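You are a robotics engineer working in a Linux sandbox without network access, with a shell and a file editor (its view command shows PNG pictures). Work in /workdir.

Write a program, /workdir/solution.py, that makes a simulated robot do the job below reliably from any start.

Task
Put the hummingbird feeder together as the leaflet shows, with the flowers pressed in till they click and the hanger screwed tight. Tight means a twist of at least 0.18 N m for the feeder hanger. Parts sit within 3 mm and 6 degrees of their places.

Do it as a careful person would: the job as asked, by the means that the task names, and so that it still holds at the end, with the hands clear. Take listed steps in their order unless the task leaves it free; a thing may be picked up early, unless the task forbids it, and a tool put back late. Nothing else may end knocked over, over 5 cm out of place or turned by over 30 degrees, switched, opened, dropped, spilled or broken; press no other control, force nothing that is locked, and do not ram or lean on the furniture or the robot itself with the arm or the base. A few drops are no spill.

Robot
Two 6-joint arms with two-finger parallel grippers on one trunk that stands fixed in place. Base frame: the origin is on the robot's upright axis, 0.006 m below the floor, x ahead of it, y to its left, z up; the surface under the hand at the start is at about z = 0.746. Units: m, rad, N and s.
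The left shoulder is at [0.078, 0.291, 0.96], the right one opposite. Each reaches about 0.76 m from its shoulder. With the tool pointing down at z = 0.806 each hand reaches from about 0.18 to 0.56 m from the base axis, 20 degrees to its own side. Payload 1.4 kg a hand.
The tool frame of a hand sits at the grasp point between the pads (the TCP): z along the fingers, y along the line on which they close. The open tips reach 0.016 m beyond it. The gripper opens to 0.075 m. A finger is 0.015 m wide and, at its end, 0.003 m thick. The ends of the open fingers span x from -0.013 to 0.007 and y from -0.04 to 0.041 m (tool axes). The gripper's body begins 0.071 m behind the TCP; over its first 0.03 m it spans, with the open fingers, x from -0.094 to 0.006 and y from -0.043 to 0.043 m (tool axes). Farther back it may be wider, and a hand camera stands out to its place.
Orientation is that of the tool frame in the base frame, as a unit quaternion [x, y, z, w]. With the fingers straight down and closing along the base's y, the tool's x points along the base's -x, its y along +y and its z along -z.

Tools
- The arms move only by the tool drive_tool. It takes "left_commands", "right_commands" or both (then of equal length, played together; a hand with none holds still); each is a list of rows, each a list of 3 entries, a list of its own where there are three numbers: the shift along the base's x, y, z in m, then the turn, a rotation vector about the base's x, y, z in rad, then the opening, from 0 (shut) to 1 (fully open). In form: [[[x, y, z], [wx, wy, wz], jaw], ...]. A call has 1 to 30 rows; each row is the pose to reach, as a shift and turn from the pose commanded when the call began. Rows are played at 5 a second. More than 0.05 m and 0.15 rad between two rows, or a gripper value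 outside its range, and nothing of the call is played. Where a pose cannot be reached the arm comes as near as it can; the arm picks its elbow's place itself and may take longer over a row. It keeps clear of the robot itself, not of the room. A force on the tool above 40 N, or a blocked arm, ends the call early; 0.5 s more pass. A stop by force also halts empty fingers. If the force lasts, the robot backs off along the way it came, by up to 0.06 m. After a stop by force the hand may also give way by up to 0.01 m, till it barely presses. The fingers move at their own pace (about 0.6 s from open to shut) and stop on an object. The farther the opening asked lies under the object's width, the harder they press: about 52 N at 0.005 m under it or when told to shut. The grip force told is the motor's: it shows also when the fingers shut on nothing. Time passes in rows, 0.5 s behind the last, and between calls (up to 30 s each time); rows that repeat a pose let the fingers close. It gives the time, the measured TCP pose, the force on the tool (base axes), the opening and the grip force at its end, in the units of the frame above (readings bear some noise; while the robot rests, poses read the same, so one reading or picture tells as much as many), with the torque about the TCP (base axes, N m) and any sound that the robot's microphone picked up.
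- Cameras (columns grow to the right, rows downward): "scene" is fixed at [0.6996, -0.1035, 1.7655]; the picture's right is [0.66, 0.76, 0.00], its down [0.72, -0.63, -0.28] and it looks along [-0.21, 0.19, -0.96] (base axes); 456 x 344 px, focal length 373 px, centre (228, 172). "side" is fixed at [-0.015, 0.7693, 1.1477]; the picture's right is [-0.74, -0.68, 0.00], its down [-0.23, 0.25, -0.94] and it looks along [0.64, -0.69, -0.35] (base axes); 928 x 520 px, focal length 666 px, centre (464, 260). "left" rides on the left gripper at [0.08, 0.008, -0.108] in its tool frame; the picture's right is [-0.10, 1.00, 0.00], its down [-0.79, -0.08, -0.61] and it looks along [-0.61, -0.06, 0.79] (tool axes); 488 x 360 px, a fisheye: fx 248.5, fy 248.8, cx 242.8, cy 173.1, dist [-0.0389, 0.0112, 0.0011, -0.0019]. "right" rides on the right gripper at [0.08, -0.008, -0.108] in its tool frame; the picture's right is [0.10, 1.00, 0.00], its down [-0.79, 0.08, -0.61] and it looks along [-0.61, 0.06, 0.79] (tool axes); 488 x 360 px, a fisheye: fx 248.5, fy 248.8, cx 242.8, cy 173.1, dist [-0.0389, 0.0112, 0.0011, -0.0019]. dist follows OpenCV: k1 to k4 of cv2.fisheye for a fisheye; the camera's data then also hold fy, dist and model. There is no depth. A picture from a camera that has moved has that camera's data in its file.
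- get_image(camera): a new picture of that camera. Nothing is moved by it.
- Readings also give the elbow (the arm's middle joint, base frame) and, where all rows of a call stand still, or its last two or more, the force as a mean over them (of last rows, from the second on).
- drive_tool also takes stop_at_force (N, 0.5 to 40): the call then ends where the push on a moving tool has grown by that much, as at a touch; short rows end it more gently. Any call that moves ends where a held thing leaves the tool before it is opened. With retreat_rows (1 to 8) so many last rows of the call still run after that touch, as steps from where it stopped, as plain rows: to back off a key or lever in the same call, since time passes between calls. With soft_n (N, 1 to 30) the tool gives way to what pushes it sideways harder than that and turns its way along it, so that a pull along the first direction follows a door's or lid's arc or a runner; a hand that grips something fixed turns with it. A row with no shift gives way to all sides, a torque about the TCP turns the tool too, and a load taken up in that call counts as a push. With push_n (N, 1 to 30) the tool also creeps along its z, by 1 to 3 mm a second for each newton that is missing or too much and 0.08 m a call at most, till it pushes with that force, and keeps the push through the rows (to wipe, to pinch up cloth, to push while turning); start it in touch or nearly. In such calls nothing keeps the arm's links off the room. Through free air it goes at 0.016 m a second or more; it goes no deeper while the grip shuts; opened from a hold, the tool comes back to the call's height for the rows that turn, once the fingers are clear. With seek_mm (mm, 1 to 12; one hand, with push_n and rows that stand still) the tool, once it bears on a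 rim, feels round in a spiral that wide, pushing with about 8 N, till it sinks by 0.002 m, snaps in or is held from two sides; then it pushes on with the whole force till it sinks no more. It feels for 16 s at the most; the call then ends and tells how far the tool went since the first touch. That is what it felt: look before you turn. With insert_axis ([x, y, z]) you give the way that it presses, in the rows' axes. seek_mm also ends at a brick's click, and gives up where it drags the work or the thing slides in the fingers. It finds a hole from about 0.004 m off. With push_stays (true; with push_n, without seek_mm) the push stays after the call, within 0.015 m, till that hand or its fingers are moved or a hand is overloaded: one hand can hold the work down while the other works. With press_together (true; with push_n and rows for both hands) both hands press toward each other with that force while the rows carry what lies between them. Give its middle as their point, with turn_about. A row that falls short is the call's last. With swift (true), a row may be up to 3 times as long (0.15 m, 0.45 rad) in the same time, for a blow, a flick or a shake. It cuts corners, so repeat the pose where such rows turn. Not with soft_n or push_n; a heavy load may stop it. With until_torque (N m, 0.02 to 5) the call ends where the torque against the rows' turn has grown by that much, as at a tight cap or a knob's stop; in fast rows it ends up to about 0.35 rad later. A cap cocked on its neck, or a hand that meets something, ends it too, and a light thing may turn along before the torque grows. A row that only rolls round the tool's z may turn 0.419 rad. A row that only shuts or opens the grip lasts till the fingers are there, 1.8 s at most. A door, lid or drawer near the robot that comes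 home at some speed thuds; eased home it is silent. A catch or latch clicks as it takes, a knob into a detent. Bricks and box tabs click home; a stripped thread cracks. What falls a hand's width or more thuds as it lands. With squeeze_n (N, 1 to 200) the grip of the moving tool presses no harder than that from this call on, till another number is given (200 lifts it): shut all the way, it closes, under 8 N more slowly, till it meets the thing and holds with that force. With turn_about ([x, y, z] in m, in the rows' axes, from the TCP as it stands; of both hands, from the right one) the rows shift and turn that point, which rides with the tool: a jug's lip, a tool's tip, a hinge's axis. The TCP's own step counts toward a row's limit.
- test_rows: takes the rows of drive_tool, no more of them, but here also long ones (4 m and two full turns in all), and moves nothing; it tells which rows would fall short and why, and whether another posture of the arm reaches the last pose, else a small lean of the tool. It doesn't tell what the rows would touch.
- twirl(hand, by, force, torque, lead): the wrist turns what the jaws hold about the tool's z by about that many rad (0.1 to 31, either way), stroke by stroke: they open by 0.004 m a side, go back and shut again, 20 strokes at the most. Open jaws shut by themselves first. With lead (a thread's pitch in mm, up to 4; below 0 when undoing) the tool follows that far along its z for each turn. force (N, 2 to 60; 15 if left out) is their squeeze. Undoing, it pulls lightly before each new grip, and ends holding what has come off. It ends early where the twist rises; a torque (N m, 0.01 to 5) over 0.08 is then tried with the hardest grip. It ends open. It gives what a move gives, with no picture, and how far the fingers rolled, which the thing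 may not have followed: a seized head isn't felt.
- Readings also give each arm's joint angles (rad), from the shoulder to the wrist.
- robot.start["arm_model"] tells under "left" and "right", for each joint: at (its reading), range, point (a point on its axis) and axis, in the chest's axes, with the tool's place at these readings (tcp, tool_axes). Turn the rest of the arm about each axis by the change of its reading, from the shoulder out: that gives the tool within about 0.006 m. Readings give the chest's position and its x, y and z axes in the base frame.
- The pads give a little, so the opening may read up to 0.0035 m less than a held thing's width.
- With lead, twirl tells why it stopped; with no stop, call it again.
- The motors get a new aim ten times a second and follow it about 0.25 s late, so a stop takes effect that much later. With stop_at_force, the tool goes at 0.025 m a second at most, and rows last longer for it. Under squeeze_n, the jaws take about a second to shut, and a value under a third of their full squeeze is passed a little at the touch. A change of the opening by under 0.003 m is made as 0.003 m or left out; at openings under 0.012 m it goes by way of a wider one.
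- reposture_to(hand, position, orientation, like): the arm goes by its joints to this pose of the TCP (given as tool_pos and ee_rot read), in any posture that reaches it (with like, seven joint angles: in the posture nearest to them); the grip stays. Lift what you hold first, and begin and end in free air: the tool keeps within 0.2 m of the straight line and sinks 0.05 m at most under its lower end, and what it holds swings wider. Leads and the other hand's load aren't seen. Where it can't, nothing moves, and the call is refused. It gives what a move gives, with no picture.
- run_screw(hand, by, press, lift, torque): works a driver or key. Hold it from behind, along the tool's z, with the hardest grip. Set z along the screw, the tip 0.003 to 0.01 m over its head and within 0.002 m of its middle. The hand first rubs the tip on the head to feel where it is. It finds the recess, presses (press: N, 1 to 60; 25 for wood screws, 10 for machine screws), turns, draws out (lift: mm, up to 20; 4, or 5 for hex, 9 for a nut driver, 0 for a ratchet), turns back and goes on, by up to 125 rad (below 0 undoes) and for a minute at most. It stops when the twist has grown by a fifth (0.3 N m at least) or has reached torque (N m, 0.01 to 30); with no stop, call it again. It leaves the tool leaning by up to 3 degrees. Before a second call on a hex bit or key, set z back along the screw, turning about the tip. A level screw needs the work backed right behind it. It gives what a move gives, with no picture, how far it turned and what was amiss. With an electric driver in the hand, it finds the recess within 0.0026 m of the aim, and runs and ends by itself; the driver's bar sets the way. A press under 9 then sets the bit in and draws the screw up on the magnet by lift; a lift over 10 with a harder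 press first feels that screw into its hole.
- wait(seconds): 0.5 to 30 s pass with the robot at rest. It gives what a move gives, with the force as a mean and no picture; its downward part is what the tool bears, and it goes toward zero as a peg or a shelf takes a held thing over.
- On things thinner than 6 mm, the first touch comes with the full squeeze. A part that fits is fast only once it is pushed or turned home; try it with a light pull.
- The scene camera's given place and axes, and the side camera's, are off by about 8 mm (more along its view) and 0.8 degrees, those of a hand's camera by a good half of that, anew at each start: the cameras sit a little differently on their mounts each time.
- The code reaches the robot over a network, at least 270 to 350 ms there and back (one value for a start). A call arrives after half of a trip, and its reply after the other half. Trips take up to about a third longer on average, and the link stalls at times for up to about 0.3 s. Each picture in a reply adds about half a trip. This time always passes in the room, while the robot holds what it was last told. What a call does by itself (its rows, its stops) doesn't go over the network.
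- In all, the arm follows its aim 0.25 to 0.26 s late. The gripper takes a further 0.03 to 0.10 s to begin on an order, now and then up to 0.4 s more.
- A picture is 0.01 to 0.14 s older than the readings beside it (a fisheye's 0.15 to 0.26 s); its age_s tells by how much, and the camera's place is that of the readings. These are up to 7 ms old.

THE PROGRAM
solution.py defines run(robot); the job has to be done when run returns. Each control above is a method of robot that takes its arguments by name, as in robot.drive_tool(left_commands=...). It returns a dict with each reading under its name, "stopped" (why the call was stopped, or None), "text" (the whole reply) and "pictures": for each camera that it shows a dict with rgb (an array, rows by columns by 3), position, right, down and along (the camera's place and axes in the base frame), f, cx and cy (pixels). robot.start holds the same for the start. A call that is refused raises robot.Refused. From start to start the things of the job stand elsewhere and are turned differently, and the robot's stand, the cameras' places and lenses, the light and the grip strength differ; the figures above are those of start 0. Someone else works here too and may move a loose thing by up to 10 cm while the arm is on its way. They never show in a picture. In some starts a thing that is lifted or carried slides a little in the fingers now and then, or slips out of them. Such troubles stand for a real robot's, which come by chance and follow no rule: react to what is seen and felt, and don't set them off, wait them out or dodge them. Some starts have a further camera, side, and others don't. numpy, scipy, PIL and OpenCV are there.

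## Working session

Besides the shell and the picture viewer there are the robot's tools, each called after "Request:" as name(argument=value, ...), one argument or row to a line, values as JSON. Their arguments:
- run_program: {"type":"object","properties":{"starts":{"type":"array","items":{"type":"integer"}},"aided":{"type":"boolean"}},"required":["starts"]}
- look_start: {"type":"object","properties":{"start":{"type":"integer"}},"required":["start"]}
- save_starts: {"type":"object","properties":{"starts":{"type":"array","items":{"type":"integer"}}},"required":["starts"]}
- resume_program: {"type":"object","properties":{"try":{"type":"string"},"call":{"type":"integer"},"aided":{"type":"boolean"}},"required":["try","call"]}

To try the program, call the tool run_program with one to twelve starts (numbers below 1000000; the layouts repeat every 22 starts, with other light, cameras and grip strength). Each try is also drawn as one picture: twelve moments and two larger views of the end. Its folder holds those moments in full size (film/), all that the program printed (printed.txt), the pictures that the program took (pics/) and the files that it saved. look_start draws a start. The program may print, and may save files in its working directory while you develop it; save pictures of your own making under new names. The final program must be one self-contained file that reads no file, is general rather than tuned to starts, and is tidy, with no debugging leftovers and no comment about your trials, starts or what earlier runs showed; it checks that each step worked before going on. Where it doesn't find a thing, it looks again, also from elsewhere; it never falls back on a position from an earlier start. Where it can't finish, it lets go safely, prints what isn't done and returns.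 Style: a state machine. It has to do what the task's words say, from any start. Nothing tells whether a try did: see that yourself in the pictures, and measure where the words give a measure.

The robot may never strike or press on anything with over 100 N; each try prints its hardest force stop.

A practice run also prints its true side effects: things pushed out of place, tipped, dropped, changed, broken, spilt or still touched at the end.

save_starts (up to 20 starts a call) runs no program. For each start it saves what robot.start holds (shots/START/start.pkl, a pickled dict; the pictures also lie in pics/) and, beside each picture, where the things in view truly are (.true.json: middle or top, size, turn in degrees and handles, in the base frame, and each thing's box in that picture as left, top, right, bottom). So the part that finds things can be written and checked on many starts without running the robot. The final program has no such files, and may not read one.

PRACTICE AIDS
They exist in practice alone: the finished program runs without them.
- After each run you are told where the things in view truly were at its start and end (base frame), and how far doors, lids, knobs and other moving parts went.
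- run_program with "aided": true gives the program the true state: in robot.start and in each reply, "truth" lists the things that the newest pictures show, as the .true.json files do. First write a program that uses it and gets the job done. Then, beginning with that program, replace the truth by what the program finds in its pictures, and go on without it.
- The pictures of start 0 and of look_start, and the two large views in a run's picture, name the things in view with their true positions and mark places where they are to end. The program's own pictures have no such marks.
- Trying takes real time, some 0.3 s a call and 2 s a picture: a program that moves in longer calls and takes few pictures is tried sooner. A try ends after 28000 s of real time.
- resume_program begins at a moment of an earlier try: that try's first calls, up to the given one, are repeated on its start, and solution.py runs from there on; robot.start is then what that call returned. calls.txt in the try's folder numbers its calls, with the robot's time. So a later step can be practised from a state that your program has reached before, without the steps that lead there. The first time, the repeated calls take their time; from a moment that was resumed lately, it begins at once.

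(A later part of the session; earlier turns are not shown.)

```bash
cd /workdir && cat src/e_world.py
```

```text
# ---------------------------------------------------------------------------
# What is known about the arms, the cameras and the parts (one Kalman filter)
# ---------------------------------------------------------------------------
PLATFORM = Hull(box((-75, 172), (-442, 442), (795, 863)))       # the arms stand on it


def under_platform(points):
    """Which points lie in the gap between the platform and the table."""
    underside = PLATFORM.corners[:, 2].min()
    return (points[:, 2] < underside) & (PLATFORM.distance(points * [1, 1, 0] + EZ * PLATFORM.centre) < 0)


def lever(offset):
    """Carries a step (shift, turn) from one point to another that lies at the offset."""
    out = np.eye(6)
    out[:3, 3:] = -skew(offset)
    return out


def spread_of(shift, turn, axes=np.eye(3)):
    """Covariance of a step from deviations in mm and degrees along the given axes."""
    both = np.kron(np.eye(2), axes) * np.r_[np.multiply(shift, MM), np.multiply(turn, DEG)]
    return both @ both.T


def slack_of(shape, sight):
    """How far a fit may be off; most along the line of sight, where only the shape's size tells."""
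    depth = 0.6 * norm(sight) / shape.extent * min(1, 0.03 / shape.extent)
    return spread_of(shape.slack + EZ * depth, [shape.slack * MM / shape.extent / DEG] * 3, rot(turn_onto(EZ, sight)))


def hidden_by(solids, eye, points):
    """Which points lie behind any of the solids, given as (change into their frame, hulls, margin)."""
    hidden = np.zeros(len(points), bool)
    for into, hulls, margin in solids:
        a, b = apply(into, eye), apply(into, points)
        for hull in hulls:
            hidden |= hull.hides(a, b, margin)
    return hidden


def spins(shape, at, count):
    """Poses turned evenly about the shape's axis, till its look repeats."""
    if not shape.fold:
        return [at]
    return [at @ pose(axes=rot(EZ * wrap(2 * np.pi * i / count) / shape.fold)) for i in range(count)]


class Arm:
    """One arm's readings, and the model of how its true pose differs from them."""

    # Joint offsets, base shift and lean, sag, play in the joints, camera mount, and
    # steps of the tool that grow as the elbow straightens beyond each of the knees.
    MEAN = np.r_[0, 8, 8, 0, 0, 0,   0, 0, -2, 0, -21,   0.5, 0, 8,   [0] * 30] * 1e-3
    PLAY = np.array([1.2, 0.6, 0.7, 1.5, 2.0, 2.5]) * 1e-3
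    KNEES = np.array([0.95, 0.77, 0.62])
    DEVIATION = np.r_[12, 15, 15, 50, 50, 50,   10, 4, 4, 4, 12,   0.5, 1, 5,   PLAY * 1e3,
                      5, 4, 5, 6, 6, 6,   np.kron([0.2, 1, 0.7], [12, 45, 15, 70, 25, 100])] * 1e-3
    OFFSET, BASE, SAG, LOOSE, MOUNT, STRETCH = (
        slice(a, b) for a, b in ((0, 6), (6, 11), (11, 14), (14, 20), (20, 26), (26, 44)))

    def __init__(self, name, start, index):
        self.name, self.index = name, index
        self.kinematics = Kinematics(start, name)
        self.side = np.sign(self.kinematics.base[1])
        self.errors = self.MEAN.copy()
        self.joints, self.backlash = np.array(start[name + "_joint angles"])[Kinematics.USED], 0.0
        self.read(start)
        self.given_mount = inv(self.reading) @ Picture(name, start["pictures"][name]).given

    def read(self, reply):
        """Takes in new readings and returns how far each joint has turned."""
        name = self.name
        self.reading = pose(reply[name + "_tool_pos"], Rotation.from_quat(reply[name + "_ee_rot"]).as_matrix())
        self.width = reply[name + "_grip_width"]
        self.force = np.array(reply.get(name + "_mean force", reply[name + "_wrist_force"]))
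        self.moment = np.array(reply[name + "_moment"])
        turn = np.array(reply[name + "_joint angles"])[Kinematics.USED] - self.joints
        self.joints = self.joints + turn
        self.backlash = np.clip(self.backlash - turn[0], -0.002, 0.002)
        return turn

    @property
    def mount(self):
        return moved(self.given_mount, self.errors[self.MOUNT])

    @property
    def stand(self):
        """The error in the place of the arm's base."""
        base = self.errors[self.BASE]
        return moved(turned(np.eye(4), np.r_[base[3:], 0], self.kinematics.base), base[:3])

    def model(self, reading, joints):
        """The true tool pose for these readings, and its change with each error term."""
        tool, points, axes = self.kinematics.chain(joints)
        weights = [(1, 15, points[1:3].mean(0)), (2, 10, points[2:4].mean(0)), (3, 4.5, points[4]),
                   (4, 4, apply(tool, [-0.044, 0, -0.16])), (5, 7, apply(tool, [-0.04, 0, -0.09]))]
        load = sum(-w * cross(axes, at - points)[:, 2] * (np.arange(6) <= j) for j, w, at in weights)
        sag = load[:, None] * np.array([[0, 1, 0, 0, 0, 0], [0, 0, 1, 0, 0, 0], [0, 0, 0, 1, 1, 1]]).T
        hang = np.tanh(load / 0.05) * [0, 0, 0, 0.0022, 0.0017, 0.003] + self.backlash * np.eye(6)[0]
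        e = self.errors
        true_joints = joints + e[self.OFFSET] + sag @ e[self.SAG] + e[self.LOOSE] + hang
        true = self.stand @ self.kinematics.chain(true_joints)[0] @ inv(tool) @ reading
        by_joint = self.kinematics.jacobian(true_joints)
        by_base = lever(true[:3, 3] - self.kinematics.base)[:, :5]
        by_stretch = np.kron(np.maximum(self.KNEES - joints[2], 0), np.kron(np.eye(2), rot(axes[0] * joints[0])))
        return (moved(true, by_stretch @ e[self.STRETCH]),
                np.hstack([by_joint, by_base, by_joint @ sag, by_joint, np.zeros((6, 6)), by_stretch]))

    @property
    def tool(self):
        return self.model(self.reading, self.joints)[0]

    def reading_for(self, tool):
        """The reading at which the tool truly has this pose."""
        reading = tool @ inv(self.tool) @ self.reading
        for _ in range(3):
            reading = tool @ inv(self.model(reading, self.kinematics.solve(reading)[0])[0]) @ reading
        return reading

    def joints_for(self, tool):
        return self.kinematics.solve(self.reading_for(tool))[0]

    def posture(self, tools):
        """Rough joint readings for true tool poses, and the least room to any limit."""
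        return self.kinematics.solve(inv(self.stand) @ tools, self.errors[self.OFFSET])

    def keeps_apart(self, tool):
        """Whether the hand would stay clear of its own shoulder, of the trunk and of the other, parked arm."""
        kinematics = self.kinematics
        wrist, camera = apply(tool, [kinematics.wrist, self.given_mount[:3, 3]])
        parked = kinematics.base * [1, -1, 1] + EX * 0.17
        return (kinematics.distance(camera) > 0.088 and kinematics.distance(wrist) > 0.125
                and kinematics.bearing(wrist) * self.side > -68 * DEG and norm((wrist - parked)[:2]) > 0.19)

    @lru_cache(maxsize=8)
    def links(self, joints):
        """Solids round the upper arm, the forearm, the wrist link and its motor."""
        tool, p, _ = self.kinematics.chain(joints + self.errors[self.OFFSET])
        p, wrist = apply(self.stand, p), apply(self.stand @ tool, self.kinematics.wrist)
        motor = wrist + 1.9 * (p[4] - wrist)
        links = (p[1], p[2], 48), (p[2], p[3], 45), (p[3], wrist, 42), (wrist, motor, 34)
        return [Hull(bar(*link)) for link in links]


class Part:
    """A thing; its pose is relative to its holder: the table (None), an arm or another part."""

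    def __init__(self, shape, at, index):
        self.shape, self.local, self.index = shape, at, index
        self.holder = None
        self.spin_known = False
        self.proof = 0.0             # the greatest share of its whole outline that a picture has borne out
        self.done = False            # it is home on the feeder
        self.clicked = False
        self.presses = 0
        self.failures = []           # the tool poses with which the work on it has gone wrong

    def rides_on(self, holder):
        return self.holder is holder or (isinstance(self.holder, Part) and self.holder.rides_on(holder))


class World:
    """Estimates the arms' and cameras' errors, the table's height and the parts' poses."""

    def __init__(self, start):
        self.covariance = np.zeros((0, 0))
        self.arms = {hand: Arm(hand, start, self.grow(Arm.DEVIATION)) for hand in HANDS}
        self.stands = {name: (np.zeros(6), self.grow([0.012] * 3 + [0.012] * 3))
                       for name in start["pictures"] if name not in HANDS}
        self.table, self.table_index = 0.74, self.grow([0.012])
        self.parts = []
        self.slots = [self.grow([0] * 6) for _ in range(18)]
        self.fallen = set()          # kinds of part that may have come to lie in any way

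    def grow(self, deviations):
        count = len(self.covariance)
        self.covariance = np.pad(self.covariance, (0, len(deviations)))
        self.covariance[count:, count:] = np.diag(np.square(deviations))
        return np.arange(count, len(self.covariance))

    def blank(self, rows=6):
        return np.zeros((rows, len(self.covariance)))

    def read(self, reply):
        for arm in self.arms.values():
            keep, index = np.exp(-np.abs(arm.read(reply)) / 0.05 - 0.1), arm.index[Arm.LOOSE]
            arm.errors[Arm.LOOSE] *= keep
            self.covariance[index] *= keep[:, None]
            self.covariance[:, index] *= keep
            self.covariance[index, index] += (1 - keep**2) * Arm.PLAY**2

    def frame(self, thing):
        """The pose of an arm's tool or of a part, and its change with the filter's state."""
        change = self.blank()
        if thing is None:
            return np.eye(4), change
        if isinstance(thing, Arm):
            at, change[:, thing.index] = thing.model(thing.reading, thing.joints)
            return at, change
        return self.carried(thing.holder, thing.local, thing.index)

    def carried(self, holder, local, index):
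        base, change = self.frame(holder)
        change = lever(base[:3, :3] @ local[:3, 3]) @ change
        change[:, index] += np.kron(np.eye(2), base[:3, :3])
        return base @ local, change

    def pose(self, thing):
        return self.frame(thing)[0]

    def middle(self, part):
        return apply(self.pose(part), part.shape.middle)

    def aim(self, picture):
        """Gives the picture its camera's true pose; returns that pose's change with the state."""
        if picture.name in self.arms:
            arm = self.arms[picture.name]
            picture.pose, change = self.carried(arm, arm.mount, arm.index[Arm.MOUNT])
        else:
            error, index = self.stands[picture.name]
            picture.pose, change = moved(picture.given, error), self.blank()
            change[:, index] = np.eye(6)
        return change

    def learn(self, rows, information, pull):
        """Kalman update from evidence, in information form, about rows @ state."""
        shared = self.covariance @ rows.T
        gain = shared @ np.linalg.inv(np.eye(len(rows)) + information @ rows @ shared)
        step = gain @ pull
        self.covariance -= gain @ information @ shared.T
        self.covariance = (self.covariance + self.covariance.T) / 2
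        self.table += step[self.table_index[0]]
        for arm in self.arms.values():
            arm.errors += step[arm.index]
        for error, index in self.stands.values():
            error += step[index]
        for part in self.parts:
            part.local = moved(part.local, step[part.index])

    def assume(self, rows, misses, deviations):
        weights = 1 / np.square(deviations)
        self.learn(np.atleast_2d(rows), np.diag(weights), weights * misses)

    def reset(self, part, holder, local, spread):
        """Forgets all about a part's pose and starts again from this one."""
        part.holder, part.local = holder, local
        self.covariance[part.index] = 0
        self.covariance[:, part.index] = 0
        self.covariance[np.ix_(part.index, part.index)] = spread

    def loosen(self, part, spread):
        """Allows for an unknown step (base axes, about its middle) of the part on its holder."""
        into = (np.kron(np.eye(2), self.pose(part.holder)[:3, :3].T)
                @ lever(self.pose(part)[:3, 3] - self.middle(part)))
        self.covariance[np.ix_(part.index, part.index)] += into @ spread @ into.T

    def all(self, shape):
        return [part for part in self.parts if part.shape is shape]

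    def one(self, shape):
        return next(iter(self.all(shape)), None)

    def missing(self):
        return [shape for shape in COUNTS if len(self.all(shape)) < COUNTS[shape]]

    def unfinished(self):
        """The shapes that are not all home yet, in the leaflet's order."""
        return [shape for shape in SEATS if sum(part.done for part in self.all(shape)) < COUNTS[shape]]

    def forget_spins(self, holder):
        """Allows for a part, and all that rides on it, having turned by any angle."""
        for part in self.parts:
            part.spin_known &= not (part is holder or part.rides_on(holder))

    def add(self, shape):
        free = [slot for slot in self.slots if all(slot is not part.index for part in self.parts)]
        self.parts.append(Part(shape, np.eye(4), free[0] if free else self.grow([0] * 6)))
        return self.parts[-1]

    def remove(self, lost):
        self.parts = [part for part in self.parts if part is not lost and not part.rides_on(lost)]

    def reach(self, places):
        """How far places are from the nearer arm."""
        return np.min([arm.kinematics.distance(places) for arm in self.arms.values()], 0)

    def seats(self, shape):
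        """The free places on the feeder for this kind of part: (holder, point in the holder's frame)."""
        dish, cover = self.one(DISH), self.one(COVER)
        if shape is FLOWER:
            seats = [(cover, port + EZ * SEATS[shape]) for port in PORTS] if cover and cover.done else []
        else:
            seats = [(dish, EZ * SEATS[shape])] if dish else []
        return [(holder, point) for holder, point in seats if not any(
            part.holder is holder and norm(part.local[:3, 3] - point) < 0.02 for part in self.all(shape))]

    def put_in(self, part, seat, doubt):
        """Starts again from a seat on the feeder, with a height that is known to so many mm."""
        self.reset(part, seat[0], pose(seat[1]), spread_of([0.5, 0.5, doubt], [doubt, doubt, 10]))
        part.spin_known = False

    def bench(self):
        """The bench's frame: at the rack, with x along it and y away from the robot."""
        at = self.pose(self.one(RACK))
        away = np.arctan2(at[1, 3], at[0, 3])
        heading = away + wrap(np.arctan2(at[1, 1], at[0, 1]) - away, np.pi)
        return pose(at[:3, 3], rot(EZ * (heading - np.pi / 2)))

    def on_bench(self, places, inset):
        bench = self.bench()
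        local = (places[..., :2] - bench[:2, 3]) @ bench[:2, :2]
        return ((local > BENCH_TOP[0] + inset) & (local < BENCH_TOP[1] - inset)).all(-1)

    def table_places(self):
        """A grid of places within reach and well inside the bench's edges."""
        places = np.mgrid[-0.2:0.8:0.01, -1:1:0.01].reshape(2, -1).T
        return places[self.on_bench(places, 0.1) & (self.reach(places) < 0.65)]

    def walls(self):
        """A point on each wall and the way into it; without the rack, the robot keeps to its own width."""
        if self.all(RACK):
            return [(apply(self.bench(), EX * WALL), self.bench()[:3, 0])]
        return [(side * EY * PLATFORM.corners[:, 1].max(), side * EY) for side in (1, -1)]

    def put_down(self, part, at, doubt):
        """Starts again from a pose that is known to so many mm."""
        self.reset(part, None, at, spread_of([doubt] * 3, [10] * 3))
        part.spin_known = part.shape in (RACK, LEAFLET) or (part.shape is HANGER and tilt_of(at) > 1)
        if self.rests(part):
            self.settle(part)
        else:
            self.assume(self.frame(part)[1][2], 0.0, [6 * MM])

    def rests(self, part):
        """Whether the part lies on the table alone, and leans on nothing else."""
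        at, shape = self.pose(part), part.shape
        doubt = np.sqrt(self.covariance[self.table_index[0], self.table_index[0]])
        return (apply(at, shape.points)[:, 2].min() < self.table + 5 * MM + 2 * doubt
                and abs(shape.rest_near(at) - tilt_of(at)) < (4 if shape is COVER else 6) * DEG)

    def settle(self, part):
        """Uses that the part rests on the table."""
        for _ in range(2):
            at, change = self.frame(part)
            tilt = part.shape.rest_near(at)
            up = EZ * np.cos(tilt) + unit(at[2, :3] * [part.shape is not HANGER, 1, 0]) * np.sin(tilt)
            rows, misses = change[3:5], turn_onto(at[:3, :3] @ up, EZ)[:2]
            if np.sin(tilt) > 0.1 and part.shape is not HANGER:      # free to roll
                hinge = unit(cross(EZ, at[:3, 2]))[None, :2]
                rows, misses = hinge @ rows, hinge @ misses
            self.assume(rows, misses, np.full(len(rows), 0.015 if np.sin(tilt) > 0.1 else 0.001))
            at, change = self.frame(part)
            change[2, self.table_index] -= 1
            self.assume(change[2], self.table - (part.shape.points @ up).min() - at[2, 3], [0.3 * MM])

    def attach(self, part, holder):
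        """From now on the part moves with this holder."""
        at, change = self.frame(part)
        base, base_change = self.frame(holder)
        transfer = np.eye(len(self.covariance))
        transfer[part.index] = (np.kron(np.eye(2), base[:3, :3].T)
                                @ (change - lever(at[:3, 3] - base[:3, 3]) @ base_change))
        self.covariance = transfer @ self.covariance @ transfer.T
        part.holder, part.local = holder, inv(base) @ at

    def solids(self, without):
        return [(inv(self.pose(part)), part.shape.screens, 0.5 * MM) for part in self.parts if part not in without]

    def screen(self, picture, subjects):
        """A test of which points the robot and the other things hide from the camera."""
        solids = self.solids(subjects) + [(np.eye(4), [PLATFORM], 0)]
        for arm in self.arms.values():
            own, into = arm.name == picture.name, inv(arm.tool)
            if arm not in subjects:
                held = any(part.holder is arm for part in self.parts if part in subjects)
                gripper = gripper_at(arm.width + (6 * MM if held else 0))
                solids.append((into, gripper.hulls[:-2] if own else gripper.hulls, (1 if own else 2) * MM))
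            if not own:
                solids.append((np.eye(4), arm.links(tuple(arm.joints.round(2))), 0))
        return partial(hidden_by, solids, picture.pose[:3, 3])

    def relative(self, picture, thing, middle):
        """A thing's pose, and how its place before the camera changes with the state."""
        camera = self.aim(picture)
        at, change = self.frame(thing)
        middle = apply(at, middle)
        return at, lever(middle - at[:3, 3]) @ change - lever(middle - picture.pose[:3, 3]) @ camera

    def match(self, picture, part, extra=0.0):
        """Fits a part to the picture, without learning from it yet."""
        shape = part.shape
        at, rows = self.relative(picture, part, shape.middle)
        spread = rows @ self.covariance @ rows.T + 0.3 * slack_of(shape, (at - picture.pose)[:3, 3]) + extra
        hidden = self.screen(picture, [part])
        count = 1 if part.spin_known else {DISH: 12, COVER: 8}.get(shape, 4)
        return Fit.best([Fit(picture, shape, at, spread, hidden) for at in spins(shape, at, count)], 4)

    def accept(self, part, fit):
        part.local, part.proof = inv(self.pose(part.holder)) @ fit.start, max(part.proof, fit.proof)
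        _, rows = self.relative(fit.picture, part, part.shape.middle)
        slack = slack_of(part.shape, (fit.pose - fit.picture.pose)[:3, 3])
        trust = np.linalg.inv(np.eye(6) + fit.information @ slack)
        self.learn(rows, trust @ fit.information, trust @ fit.pull)
        self.aim(fit.picture)
        if not part.spin_known:
            part.spin_known = len(fit.trace) > 35 and fit.share > 0.5 and fit.picture.name in HANDS
            self.loosen(part, spread_of([0] * 3, [0, 0, 3 if part.spin_known else 8], self.pose(part)[:3, :3]))

    def see_fingers(self, picture):
        """Finds the camera's place on the gripper from the outline of the fingers."""
        arm = self.arms[picture.name]
        at, rows = self.relative(picture, arm, Gripper.middle)
        fit = Fit(picture, gripper_at(arm.width), at, rows @ self.covariance @ rows.T, self.screen(picture, [arm]))
        if fit.finish().support > 0.6 and fit.surprise < 30:
            self.learn(rows, fit.information, fit.pull)

    def size(self, picture, part):
        """The part's radius in pixels."""
        return part.shape.radius / norm(self.middle(part) - picture.pose[:3, 3]) * picture.focal[0]

    def follow_flowers(self, picture, cover, lost):
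        """Turns the cover to where the picture shows the flowers that hide its ports."""
        angles, at = wrap(np.arange(180) * 2 * DEG), self.pose(cover)
        flowers = [part for part in self.parts if part.holder is cover]
        if not flowers or unit((picture.pose - at)[:3, 3])[2] < 0.4:
            return
        heads = sum(np.abs(wrap(angles - np.arctan2(*flower.local[1::-1, 3]))) < 14 * DEG for flower in flowers)
        ring = apply(at, circle(45, 19, len(angles)))
        px = picture.pixels(ring)
        seen = picture.shows(px) & ~self.screen(picture, flowers)(ring)
        yellow = seen * (2 * sample(picture.mask[YELLOW], px) - 1)
        worth = np.array([yellow @ np.roll(heads, i) for i in range(len(angles))]) - 2 * np.abs(angles)
        misses = np.array([(yellow < 0) @ np.roll(heads, i) for i in range(len(angles))])
        near = (worth - 1e3 * (np.abs(angles) > 36 * DEG)).argmax()
        best = worth.argmax() if (lost or seen.mean() > 0.85) and misses[near] > misses[worth.argmax()] + 8 else near
        if worth[best] > 7 and misses[0] > misses[best] + 3:
            cover.local = cover.local @ pose(axes=rot(EZ * angles[best]))
            self.loosen(cover, spread_of([0] * 3, [0, 0, 3]))

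    def see_in_turn(self, picture, parts):
        fits = {}
        for part in parts:
            fit, lost = self.match(picture, part), not part.spin_known
            if part.shape is FLOWER and not lost and fit.share > 0.5 and fit.support < 0.65:
                part.spin_known = False
                fit = self.match(picture, part)
            if fit.good:
                self.accept(part, fit)
            if fit.good and part.shape is COVER:
                self.follow_flowers(picture, part, lost)
            fits[part] = fit
        return fits

    def agreement(self, picture, parts):
        """How well the picture would bear the parts out, if they were fitted in this order."""
        scratch, parts = deepcopy((self, parts), {id(shape): shape for shape in COUNTS})
        return sum(fit.support**2 for fit in scratch.see_in_turn(picture, parts).values() if fit.good)

    def see(self, picture):
        """Learns from every part that the picture shows where it is expected; returns the fits."""
        parts = sorted((part for part in self.parts if self.size(picture, part) > 7),
                       key=lambda part: -self.size(picture, part))
        turn = self.aim(picture)[3:]
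        if parts and np.trace(turn @ self.covariance @ turn.T) > (1 * DEG)**2:
            # The first fit sets the camera's aim, so that one leads with which the others agree best.
            orders = [[lead] + [part for part in parts if part is not lead] for lead in parts[:5]]
            parts = max(orders, key=partial(self.agreement, picture))
        return self.see_in_turn(picture, parts)
```

```bash
cd /workdir && cat src/f_scout.py src/c_shapes.py
```

```text
# ---------------------------------------------------------------------------
# Finding things that are not where they are expected
# ---------------------------------------------------------------------------
Patch = namedtuple("Patch", "place radius level")      # level: height of the surface that it lies on
LEANS = {COVER: (10, 22, 36, 50), GUARD: range(15, 180, 21), HANGER: range(10, 150, 16), FLOWER: range(20, 170, 24)}


class Scout:
    """Compares a picture with the world: drops what has gone and adds what is new."""

    def __init__(self, world, picture):
        self.world, self.picture = world, picture
        self.fits = world.see(picture)

    def support(self, part):
        fit = self.fits.get(part)
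        return fit.support if fit and fit.good else 0.0

    def hides(self, part):
        """Whether too little of the part's place shows to tell if it is there."""
        return not self.support(part) and (part not in self.fits or self.fits[part].share < 0.6)

    def silhouette(self, part, colour):
        """The pixels that the part has in this colour."""
        picture, shape, at = self.picture, part.shape, self.world.pose(part)
        image = np.zeros(picture.size[::-1], np.uint8)
        for _, corners in (piece for piece in shape.lit + shape.shaded if piece[0] == colour):
            px = picture.pixels(apply(at, corners))
            if picture.shows(px).any():
                cv2.fillConvexPoly(image, cv2.convexHull(np.rint(px).astype(np.int32)), 1)
        for _, corners, radius in (wire for wire in shape.wires if wire[0] == colour):
            points = apply(at, along(corners, radius)[0])
            px = np.rint(picture.pixels(points)).astype(int)
            widths = 2 * radius / norm(points - picture.pose[:3, 3], axis=1) * picture.focal[0]
            for i in np.flatnonzero(picture.shows(px)):
                cv2.line(image, px[i - 1].tolist(), px[i].tolist(), 1, int(min(widths[i], 50)) + 1)
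        return image

    def gone(self, part):
        """Whether the part's place is in plain view, free of glare and without even a tinge of its colour."""
        shape, picture = part.shape, self.picture
        placed = part.holder is None or (picture.name in HANDS and self.support(part.holder))
        if shape in FIXTURES or self.support(part) or not placed:
            return False
        trace = Trace(picture, shape, self.world.pose(part), self.world.screen(picture, [part]))
        inside, score = self.silhouette(part, shape.colour), picture.score[shape.colour]
        if trace.share < 0.9 or not inside.any():
            return False
        signs = picture.mask[shape.colour] | picture.glare | (score > np.median(score[grown(inside, 8) > 0]) + 7)
        return signs[grown(inside, 2) > 0].sum() < 0.15 * inside.sum()

    def level_under(self, px):
        """The height of the cover's or the rack's top, if it lies behind this pixel, or else the table's."""
        for part in self.world.all(COVER) + self.world.all(RACK):
            at, top = self.world.pose(part), part.shape.hulls[0]
            height = top.corners[:, 2].max()
            point = apply(inv(at), self.picture.on_level(px, at[2, 3] + height + 10 * MM))
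            if not isinstance(part.holder, Arm) and top.distance(np.r_[point[:2], height - MM]) < 0:
                return at[2, 3] + height
        return self.world.table

    def patches(self, shape, doubted=()):
        """Patches of about the shape's colour and size that no known part explains, largest first."""
        world, picture = self.world, self.picture
        known = sum((self.silhouette(part, shape.colour) for part in world.parts if part not in doubted),
                    np.zeros(picture.size[::-1], np.uint8))
        mask = picture.mask[shape.colour] & (grown(known, 3 if picture.name in HANDS else 2) == 0)
        labels = cv2.connectedComponents(grown(mask.astype(np.uint8), 2 if shape is DISH else 1))[1][mask]
        all_px, hidden, found = np.argwhere(mask)[:, ::-1], world.screen(picture, doubted), []
        for label in np.flatnonzero(np.bincount(labels) >= 8):
            px = all_px[labels == label]
            level = self.level_under(px.mean(0)) if shape.extent < 0.05 else world.table
            points = picture.on_level(px, level + shape.anchor[2])
            area = ((points - picture.pose[:3, 3])**2).sum() / picture.focal[0]**2
            centre, radius = cv2.minEnclosingCircle(points[:, :2].astype(np.float32))
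            place = np.r_[centre, points[0, 2]]
            near = (world.on_bench(place, 0) if world.all(RACK) and shape is not RACK
                    else world.reach(place) < {LEAFLET: 1.2, RACK: 0.7}.get(shape, 0.85))
            if (near and 0.2 < area / shape.area < 8 and radius < 2 * shape.extent + 0.04
                    and hidden(points[::len(px) // 8]).mean() < 0.6):
                found.append((area, Patch(place, radius, level)))
        # The dish's thin ring may show only in scraps, so the ground round its last place counts as a patch.
        found += [(0, Patch(world.middle(part), 2 * shape.extent, world.table)) for part in doubted
                  if part.shape is shape is DISH and not (self.support(part) or self.hides(part))]
        return [patch for _, patch in sorted(found, key=lambda entry: -entry[0])]

    def guesses(self, shape, patch):
        """Poses in which the shape may lie on the patch, for each of its resting tilts."""
        for tilt in shape.rests:
            if shape is LEAFLET:
                headings = np.arctan2(patch.place[1], patch.place[0]) + np.arange(-160, -19, 7) * DEG
                yield [shape.resting(patch.place - rot(EZ * heading) @ shape.anchor, patch.level, 0, heading)
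                       for heading in headings]
            elif np.sin(tilt) > 0.1:
                headings = np.arange(0, 360, 15 if shape is HANGER else 30) * DEG
                lying = [shape.resting(patch.place, patch.level, tilt, heading) for heading in headings]
                yield [spun for at in lying for spun in spins(shape, at, 2 if shape is FLOWER else 1)]
            else:
                yield spins(shape, shape.resting(patch.place, patch.level, tilt), 24 if shape is RACK else 4)

    def leanings(self, shape, patch, doubted):
        """Poses in which the shape would lean on other things, on the line of sight to the patch."""
        relief, sight = Relief(self.world, 0, *doubted), self.picture.pose[:3, 3] - patch.place
        places = patch.place + np.arange(-0.03, 0.07, 0.002)[:, None] * sight / sight[2]
        if relief.room(places[places[:, 2] < patch.place[2] + 0.03, :2]).min() > shape.extent:
            return
        for tilt in np.multiply(LEANS[shape], DEG):
            count = int((22 if shape is HANGER else 14) * np.sin(tilt)) + 4
            for heading in np.arange(count) * 2 * np.pi / count:
                axes = rot(EZ * heading) @ rot(EX * tilt)
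                poses = np.array([pose(place - axes @ shape.middle, axes) for place in places])
                yield from spins(shape, poses[(relief.clearance(poses, shape.points[::3]) > -2 * MM).argmax()], 2)

    def identify(self, shape, patch, doubted):
        """The best fit of the shape to the patch."""
        world, picture = self.world, self.picture
        rows = world.relative(picture, None, patch.place)[1]
        rows[2, world.table_index] += 1
        doubt = 5 + 0.4 * min(abs(patch.radius - shape.extent), patch.radius) / MM
        spread = rows @ world.covariance @ rows.T + spread_of([doubt, doubt, 1], [0.5, 0.5, 3 + 0.2 / shape.extent])
        hidden = world.screen(picture, doubted)

        def best(poses, count, extra=0.0):
            spin = [0, 0, 10 * (shape is FLOWER)]
            return Fit.best([Fit(picture, shape, at, spread + extra + spread_of([0] * 3, spin, at[:3, :3]), hidden)
                             for at in poses], count)

        fit = max((best(poses, 3) for poses in self.guesses(shape, patch)), key=lambda fit: fit.merit)
        if shape in world.fallen and picture.name in HANDS and fit.merit < 0.8:
            poses = list(self.leanings(shape, patch, doubted))
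            if poses:
                wide = spread_of([3, 3, 5], [7, 7, 7])
                leaning = best(spins(shape, best(poses + [fit.pose], 8, wide).pose, 8), 4, wide)
                sunk = apply(leaning.pose, shape.points)[:, 2].min() < world.table - 9 * MM
                fit = leaning if leaning.support > 0.62 and leaning.merit > fit.merit + 0.06 and not sunk else fit
        return self.right_way_up(fit) if shape is GUARD else fit

    def right_way_up(self, fit):
        """The ant guard's fit with its hollow face towards the camera, unless that face is not seen."""
        turned_over = turned(fit.pose, fit.pose[:3, 0] * np.pi, apply(fit.pose, GUARD.middle))
        sight = self.picture.pose[:3, 3] - fit.pose[:3, 3]
        flat, hollow = (Fit(self.picture, GUARD, at, fit.spread, fit.hidden).finish()
                        for at in sorted((fit.pose, turned_over), key=lambda at: at[:3, 2] @ sight))
        return hollow if hollow.support > 0.7 * flat.support else flat

    def adopt(self, fit, doubted):
        """Takes a fit into the world, unless a known part explains that place as well."""
        world, shape = self.world, fit.shape
        middle = apply(fit.pose, shape.middle)
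        rivals = [part for part in doubted if (part.shape is shape and COUNTS[shape] == 1)
                  or (part.holder is None and norm(world.middle(part) - middle) < 18 * MM)]
        if any((self.support(rival) and self.fits[rival].merit > fit.merit - 0.07)
               or (shape in FIXTURES and rival.proof > fit.proof) for rival in rivals):
            return
        part = next((rival for rival in rivals if rival.shape is shape), None) or world.add(shape)
        for rival in set(rivals) - {part}:
            world.remove(rival)
        turn = np.arctan2(*(fit.pose[:3, 1::-1].T @ world.pose(part)[:3, 0])) if shape is DISH else 0
        world.forget_spins(part)
        world.put_down(part, fit.pose @ pose(axes=rot(EZ * (turn - wrap(turn, np.pi / 2)))), 20)
        self.fits[part] = world.match(self.picture, part)
        if self.fits[part].good:
            world.accept(part, self.fits[part])
            riders = [rider for kind in SEATS for rider in world.all(kind) if rider.rides_on(part)]
            self.fits.update(world.see_in_turn(self.picture, riders))

    def discover(self, shapes):
        """Looks for these shapes of one colour and size, till no patch yields another."""
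        world = self.world
        tried = []
        for _ in range(12):
            doubted = [part for part in world.parts if part.shape in shapes and part.holder is None
                       and (part in self.fits or shapes != [HANGER, FLOWER]) and self.support(part) < 0.68]
            doubted += [part for part in world.parts if any(part.rides_on(other) for other in doubted)]
            wanted = [shape for shape in shapes
                      if (FLOWER in world.unfinished() if shape is FLOWER else set(world.all(shape)) <= set(doubted))]
            patches = [patch for patch in (self.patches(wanted[-1], doubted) if wanted else [])
                       if self.resolves(wanted[-1], patch) and all(norm(patch.place - at) > 4 * MM for at in tried)]
            if not patches:
                return
            tried.append(patches[0].place)
            fit = max((self.identify(shape, patches[0], doubted) for shape in wanted), key=lambda fit: fit.support)
            tucked = fit.shape.extent < 0.05 and under_platform(apply(fit.pose, fit.shape.points)).any()
            if fit.good and (fit.trace.share > 0.55 or tucked) and fit.support > (0.65 if fit.shape is RACK else 0.56):
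                self.adopt(fit, doubted)

    def resolves(self, shape, patch):
        """Whether the shape would be large enough in the picture to be told by its outline."""
        return shape.radius / norm(patch.place - self.picture.pose[:3, 3]) * self.picture.focal[0] > (
            9 if self.picture.name in HANDS else 15)

    def try_seats(self, shape):
        """Looks for this kind of part in its places on the feeder; one that sits there is not loose as well."""
        world = self.world
        for seat in world.seats(shape):
            px = self.picture.pixels(apply(world.pose(seat[0]), seat[1] + shape.anchor))
            flowery = shape is FLOWER and self.picture.shows(px) and sample(self.picture.mask[YELLOW], px) > 0.5
            if (flowery or shape in world.missing()) and self.picture.name in HANDS:
                part = world.add(shape)
                world.put_in(part, seat, 2)
                fit = self.fits[part] = world.match(self.picture, part)
                if fit.good and fit.support > 0.6 and fit.share > 0.5 and world.size(self.picture, part) > 9:
                    world.accept(part, fit)
                else:
                    world.remove(part)
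        seated = [part for part in world.all(shape) if self.support(part.holder)]
        for part in world.all(shape):
            if part.holder is None and any(norm(world.middle(part) - world.middle(twin)) < 16 * MM for twin in seated):
                world.remove(part)

    def update(self):
        world = self.world
        for part in [part for part in world.parts if part.shape is not DISH and self.gone(part)]:
            world.remove(part)
        for guard in (part for part in world.all(GUARD) if part.holder is None and self.support(part)):
            at = self.right_way_up(self.fits[guard]).pose
            if at[:3, 2] @ world.pose(guard)[:3, 2] < 0 and BRIGHT in self.fits[guard].trace.colours:
                world.put_down(guard, at, 2)
        for shape in SEATS:
            self.try_seats(shape)
        for shapes in ([LEAFLET], [RACK], [COVER], [DISH], [GUARD], [HANGER, FLOWER]):
            if not any(part.shape in FIXTURES and part.proof > 0.68 for part in world.all(shapes[0])):
                self.discover(shapes)
        return self

    def clues(self):
        """Places where the picture shows the colour of something missing."""
        colours = {shape.colour for shape in self.world.missing()}
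        return [patch.place for shape in (COVER, GUARD, FLOWER) if shape.colour in colours
                for patch in self.patches(shape)]


# ---------------------------------------------------------------------------
# Shapes (a part's origin is the middle of its underside, its z is its axis)
# ---------------------------------------------------------------------------
def circle(radius, z, count=24, centre=(0, 0)):
    """Points on a level circle that is given in mm."""
    a = np.arange(count) * 2 * np.pi / count
    return np.stack([centre[0] + radius * np.cos(a), centre[1] + radius * np.sin(a), z + 0 * a], 1) * MM


def lathe(profile, count=24, centre=(0, 0)):
    """Corners of a turned solid, from (radius, height) pairs in mm."""
    return np.vstack([circle(r, z, count, centre) for r, z in profile])


def box(xs, ys, zs):
    """Corners of a box whose spans are given in mm."""
    return np.array([[x, y, z] for x in xs for y in ys for z in zs]) * MM


def bar(a, b, radius):
    """Corners of a round bar between two points; the radius is in mm."""
    end = circle(radius, 0, 8) @ rot(turn_onto(EZ, b - a)).T
    return np.vstack([a + end, b + end])


def sides_of(corners):
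    return np.concatenate([corners[1:], corners[:1]]) - corners


def along(corners, spacing):
    """Evenly spaced points on a closed polygon, and the direction there."""
    sides = sides_of(corners)
    ends = np.cumsum(norm(sides, axis=1))
    count = int(min(max(ends[-1] / spacing, 8), 120))
    at = (np.arange(count) + 0.5) * ends[-1] / count
    side = np.searchsorted(ends, at)
    direction = unit(sides[side])
    return corners[side] + sides[side] - direction * (ends[side] - at)[:, None], direction


class Hull:
    """A convex solid, for lines of sight and clearances."""

    def __init__(self, corners):
        self.corners = corners
        self.planes = np.unique(ConvexHull(corners).equations.round(6), axis=0)
        self.centre = (corners.max(0) + corners.min(0)) / 2
        self.radius = norm(corners - self.centre, axis=1).max()

    def heights(self, points):
        return points @ self.planes[:, :3].T + self.planes[:, 3]

    def distance(self, points):
        return self.heights(points).max(-1)

    def skin(self, spacing):
        """Its corners, and points on its edges about that far apart."""
        faces = self.corners[ConvexHull(self.corners).simplices]
        points = np.linspace(faces, np.roll(faces, 1, 1), 16).reshape(-1, 3)
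        return np.vstack([self.corners, points[np.unique(points // spacing, axis=0, return_index=True)[1]]])

    def hides(self, eye, points, margin):
        """Which points lie behind the solid, grown by the margin, as seen from the eye."""
        to_centre, reach = self.centre - eye, self.radius + 2 * abs(margin)
        if to_centre @ to_centre - (unit(points - eye) @ to_centre).max(initial=0)**2 > reach**2:
            return np.zeros(len(points), bool)
        a, b = self.heights(eye) - margin, self.heights(points) - margin
        share = a / np.where(a == b, 1e-12, a - b)
        enter = np.where(a > 0, np.where(b > 0, 2, share), 0).max(-1)
        leave = np.where((a <= 0) & (b > 0), share, 1).min(-1)
        return enter < leave


class Shape:
    """A kind of thing: how it looks, what room it takes and how it can rest on the table.

    colour, area (mm2) and anchor: the patch by which it is noticed, and that patch's middle.
    fold: how often its look repeats in a turn (0: round).  rests: tilts at which it can lie.
    lit and shaded: (colour, corners) of convex solids; from far above, the lit ones stand out
    against the shaded ones.  wires: (colour, closed polygon, radius).  holes: (colour, rim,
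    +1 in an upper face or -1 in a lower one).  bulk: corners of the solids that block the view.
    brim: points on its thin outer pieces.  slack: how far (mm) all this may be off.
    """

    def __init__(self, name, colour, area, fold, rests, bulk, lit, shaded=(), wires=(), holes=(), brim=None,
                 anchor=EZ * 14 * MM, slack=0.1):
        self.name, self.colour, self.area, self.fold, self.anchor = name, colour, area * MM**2, fold, anchor
        self.rests, self.slack = [tilt * DEG for tilt in rests], slack
        self.lit, self.shaded, self.wires, self.holes = list(lit), list(shaded), wires, holes
        self.hulls = [Hull(corners) for corners in bulk]
        self.screens = self.hulls + ([Hull(brim)] if shaded else [])
        self.solids = bulk + ([] if brim is None else [brim])
        self.points = np.vstack(self.solids)
        self.radius, self.height = norm(self.points[:, :2], axis=1).max(), self.points[:, 2].max()
        self.middle = EZ * self.height / 2
        self.extent = max(self.radius, self.height / 2)

    def outline(self, eye, focal):
        """Outline points seen from the eye, their outward directions and their colours."""
        view, distance = rot(turn_onto(EZ, self.middle - eye)), norm(self.middle - eye)
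        pixel = distance / focal

        def flat(points):
            p = (points - eye) @ view
            return p[:, :2] / np.maximum(p[:, 2:], 1e-3)

        def rim(corners, spacing):
            points, tangent = along(corners, spacing * pixel)
            return points, unit(cross(tangent, points - eye))

        pieces, areas = [], []
        for i, (colour, corners) in enumerate(self.lit + self.shaded):
            layer = int(i < len(self.lit) or eye[2] < self.height or distance < 0.16)
            xy = flat(corners)
            order = cv2.convexHull(xy.astype(np.float32), returnPoints=False)[:, 0]
            areas.append((colour, layer, xy[order]))
            pieces.append(rim(corners[order], 2) + (colour, layer))
        for colour, corners, radius in self.wires:
            points, out = rim(corners, 3)
            pieces += [(points + s * radius * out, s * out, colour, 1) for s in (1, -1)]
        for colour, corners, side in self.holes:
            if side * unit(eye - corners[0])[2] > 0.3 and (colour < DARK or pixel < 1.2 * MM):
                pieces.append(rim(corners[::side], 1.5 if colour < DARK else 3) + (colour, 2))
        points, out = (np.vstack([p[i] for p in pieces]) for i in (0, 1))
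        colours, layers = (np.repeat([p[i] for p in pieces], [len(p[0]) for p in pieces]) for i in (2, 3))
        beside = points + 1.5 * pixel * out
        probes = np.stack([flat(beside), flat(points - 2.5 * pixel * out)])
        keep = np.ones(len(points), bool)
        for colour, layer, polygon in areas:
            inward = sides_of(polygon)[:, ::-1] * [-1, 1]
            outer, inner = (probes @ inward.T >= (polygon * inward).sum(1)).all(-1)
            keep &= ~((colours == colour) & ((outer & (layers <= layer)) | (inner & (layers < layer))))
        for colour, corners, radius in self.wires:
            core = along(corners, radius)[0]
            gaps = norm(probes[0][:, None] - flat(core), axis=-1) * norm(core - eye, axis=1)
            keep &= (colours != colour) | (gaps.min(1) > radius)
        for hull in self.hulls:
            keep &= ~hull.hides(eye, np.where(layers[:, None] == 2, points, beside), -0.8 * MM)
        return points[keep], out[keep], colours[keep]

    def rest_near(self, at):
        return min(self.rests, key=lambda rest: abs(rest - tilt_of(at)))

    def resting(self, xy, level, tilt, heading=0.0):
        """The pose in which it lies on a level surface with its middle over xy."""
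        axes = rot(EZ * heading) @ rot(EX * tilt)
        origin = np.asarray(xy)[:2] - (axes @ self.middle)[:2]
        return pose(np.r_[origin, level - (self.points @ axes[2]).min()], axes)


PERCH_RADIUS, PERCH_Z = 90, 21
PORTS = circle(45, 11, 5)
EYE = circle(10.8, 0)[:, [0, 2, 1]] + EZ * 61 * MM
SHEET = pose(EZ * 5 * MM, rot(EX * 60 * DEG))        # the leaflet's face


def printed(x, y, half_width, half_height):
    """An ellipse on the leaflet, given in mm."""
    return apply(SHEET, circle(1, 0) * [half_width, half_height, 1] + np.array([x, y, 0]) * MM)


DISH = Shape(
    "dish", RED, 2500, 4, [0],
    bulk=[lathe([(57, 0), (68, 30)], 48), lathe([(5, 30), (5, 69)], 12), lathe([(2.5, 69), (2.5, 81)], 8)],
    lit=[(YELLOW, lathe([(2.6, 68), (2.6, 79.3), (1.7, 80.5)], 12))]
    + [(RED, bar(0.74 * end, end, 2.3)) for end in circle(PERCH_RADIUS, PERCH_Z, 4)],
    wires=[(RED, circle(PERCH_RADIUS, PERCH_Z), 2.6 * MM)],
    brim=lathe([(PERCH_RADIUS + 3, PERCH_Z), (PERCH_RADIUS, PERCH_Z + 3)], 48))
COVER = Shape(
    "cover", RED, 14000, 5, [0],
    bulk=[lathe([(62, 0), (68, 8), (68, 11), (55, 11), (42, 11), (28, 11)], 48), lathe([(15, 11), (15, 31)])],
    lit=[(RED, lathe([(67.9, 8.5), (68, 11)], 72)), (RED, lathe([(15, 11), (15, 31)]))],
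    holes=[(RED, port + circle(4.7, 0, 16), 1) for port in PORTS] + [(RED, circle(5.7, 31, 16), 1)])
FLOWER = Shape(
    "flower", YELLOW, 500, 5, [0, 180, 73],
    bulk=[lathe([(4, 0), (4, 10.7)], 12), lathe([(8.9, 10.7), (8.9, 21)], 12)],
    lit=[(YELLOW, lathe([(5.2, 21.7), (4.2, 22.4), (2, 22.9)], 16, c / MM)) for c in circle(7.4, 0, 5)],
    shaded=[(YELLOW, lathe([(3.2, 0), (4.2, 1.3), (4.2, 10.7)], 16)), (YELLOW, lathe([(8.9, 10.7), (8.9, 21)]))]
    + [(YELLOW, np.vstack([circle(5.2, 21.7, 16, c / MM), circle(3.6, 12.5, 8, 0.77 * c / MM)]))
       for c in circle(7.4, 0, 5)],
    holes=[(YELLOW, circle(2.2, 22, 10), 1)], brim=lathe([(12, 21), (12, 23)]))
GUARD = Shape(
    "ant guard", GREEN, 1700, 0, [0, 180, 90],
    bulk=[lathe([(24, 0), (24, 16), (12, 16)], 32)],
    lit=[(GREEN, lathe([(23.9, 0.3), (23.9, 15.7)], 40))],
    holes=[(BRIGHT, circle(21, 16, 40), 1), (DARK, circle(9.7, 16), 1), (BRIGHT, circle(5.7, 16), 1),
           (BRIGHT, circle(5.7, 0), -1)])
HANGER = Shape(
    "hanger", YELLOW, 1000, 2, [0, 102],
    bulk=[lathe([(14, 0), (14, 16.5)]), lathe([(2.7, 16.5), (2.7, 34), (2.7, 50)], 8)],
    lit=[(YELLOW, lathe([(13.1, 0), (13.8, 0.7), (13.8, 15.7), (13.1, 16.4)], 32)),
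         (YELLOW, lathe([(7, 16.4), (2.8, 21)], 12)), (YELLOW, lathe([(2.8, 17), (2.8, 50)], 12))],
    wires=[(YELLOW, EYE, 1.9 * MM)], holes=[(YELLOW, circle(3, 0, 12), -1)],
    brim=np.vstack([EYE * 1.18 - EZ * 11 * MM + EY * y * MM for y in (-2, 2)]))
RACK = Shape(
    "rack", YELLOW, 9000, 2, [0], slack=0.7,
    bulk=[box((-104, 104), (-22, 22), (0, 15))],
    lit=[(YELLOW, box(np.linspace(-104, 104, 7), (-22, 22), (0, 15)))],
    holes=[(YELLOW, circle(5, 15, 16, (x, 0)), 1) for x in range(-80, 81, 40)])
LEAFLET = Shape(
    "leaflet", RED, 1200, 1, [0], slack=4, anchor=printed(127, 61, 0, 0)[0],
    bulk=[np.vstack([apply(SHEET, box((-212, 212), (-4, 300), (-4,))), box((-212, 212), (190,), (0,))])],
    lit=[(RED, printed(*disc)) for disc in ((127, 61, 37, 37), (-25, 54, 50, 27), (-151, 38, 33, 18),
                                            (-49, 196, 33, 19), (51, 183, 33, 18))]
    + [(GREEN, printed(153, 199, 24, 19))])

FIXTURES = (LEAFLET, RACK)
# The bench's top and the wall at its right end, measured from the rack that is screwed to it.
BENCH_TOP = np.array([[-860, -330], [370, 530]]) * MM
WALL = 395 * MM
COUNTS = {LEAFLET: 1, RACK: 1, COVER: 1, DISH: 1, GUARD: 1, HANGER: 1, FLOWER: 5}
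# Heights of the parts' undersides at home: over the dish's underside, and a flower's over its port.
SEATS = {COVER: 23 * MM, FLOWER: -10.7 * MM, GUARD: 54 * MM, HANGER: 70 * MM}


class Gripper:
    """The gripper's solids and its fingers' outline in the tool frame, at one opening."""

    name, fold, middle = "gripper", 0, np.zeros(3)
    EDGE = np.array([[-58, 0.8, -46.5], [-16.2, 0.2, 1.7], [-3.7, 0.1, 14.9], [6.2, 0.3, 15.8],
                     [6.8, 2.7, 15.5], [6.6, 7.6, -11.5], [6.3, 23.0, -47.7]]) * MM
    TIP = np.array([[7, 0, 16], [7, 2.7, 16], [-3, 0, 16], [-3, 2.7, 16],
                    [7, 0, -11.5], [7, 7.6, -11.5], [-28, 0, -11.5], [-24, 7.6, -11.5]]) * MM
    ROOT = np.vstack([TIP[4:], box((7, -68), (0, 24), (-48, -52))])
    BODY = [Hull(box((-94, 6), (-52, 52), (-71, -110))),
            Hull(lathe([(32, -110), (32, -200)], 12, (-44, 0))),
            Hull(bar(np.array([-20, 0, -118]) * MM, np.array([87, 0, -118]) * MM, 6)),
            Hull(np.vstack([box((71, 103), (-20, 20), (-118,)), box((87,), (-20, 20), (-102, -134))]))]

    def __init__(self, width):
        self.width = width
        fingers = [Hull((corners + EY * width / 2) * [1, side, 1])
                   for corners in (self.TIP, self.ROOT) for side in (1, -1)]
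        span = width / 2 / MM + 24
        self.hulls = fingers + [Hull(box((7, -94), (-span, span), (-52, -72)))] + self.BODY

    @cached_property
    def points(self):
        """Points on its surface, closest together at the fingertips, and round its camera and the wrist."""
        camera, wrist = self.BODY[-1], lathe([(80, -135), (80, -198)], 24, (-44, 0))
        return np.vstack([hull.skin((4 if i < 2 else 14) * MM) for i, hull in enumerate(self.hulls[:-1])]
                         + [camera.centre + 1.15 * (camera.skin(8 * MM) - camera.centre), wrist])

    def outline(self, eye, focal):
        points, out = [], []
        for side in (1, -1):
            edge = (self.EDGE + EY * self.width / 2) * [1, side, 1]
            for a, b, count in zip(edge, edge[1:], (7, 8, 4, 2, 9, 10)):
                p = np.linspace(a, b, count + 2)[1:-1]
                points.append(p)
                out.append(side * unit(cross(b - a, p - eye)))
        points = np.vstack(points)
        return points, np.vstack(out), np.full(len(points), DARK)


@lru_cache(maxsize=None)
def gripper_by_tenths(tenths):
    return Gripper(tenths * 0.1 * MM)


def gripper_at(width):
    return gripper_by_tenths(round(width / (0.1 * MM)))
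```

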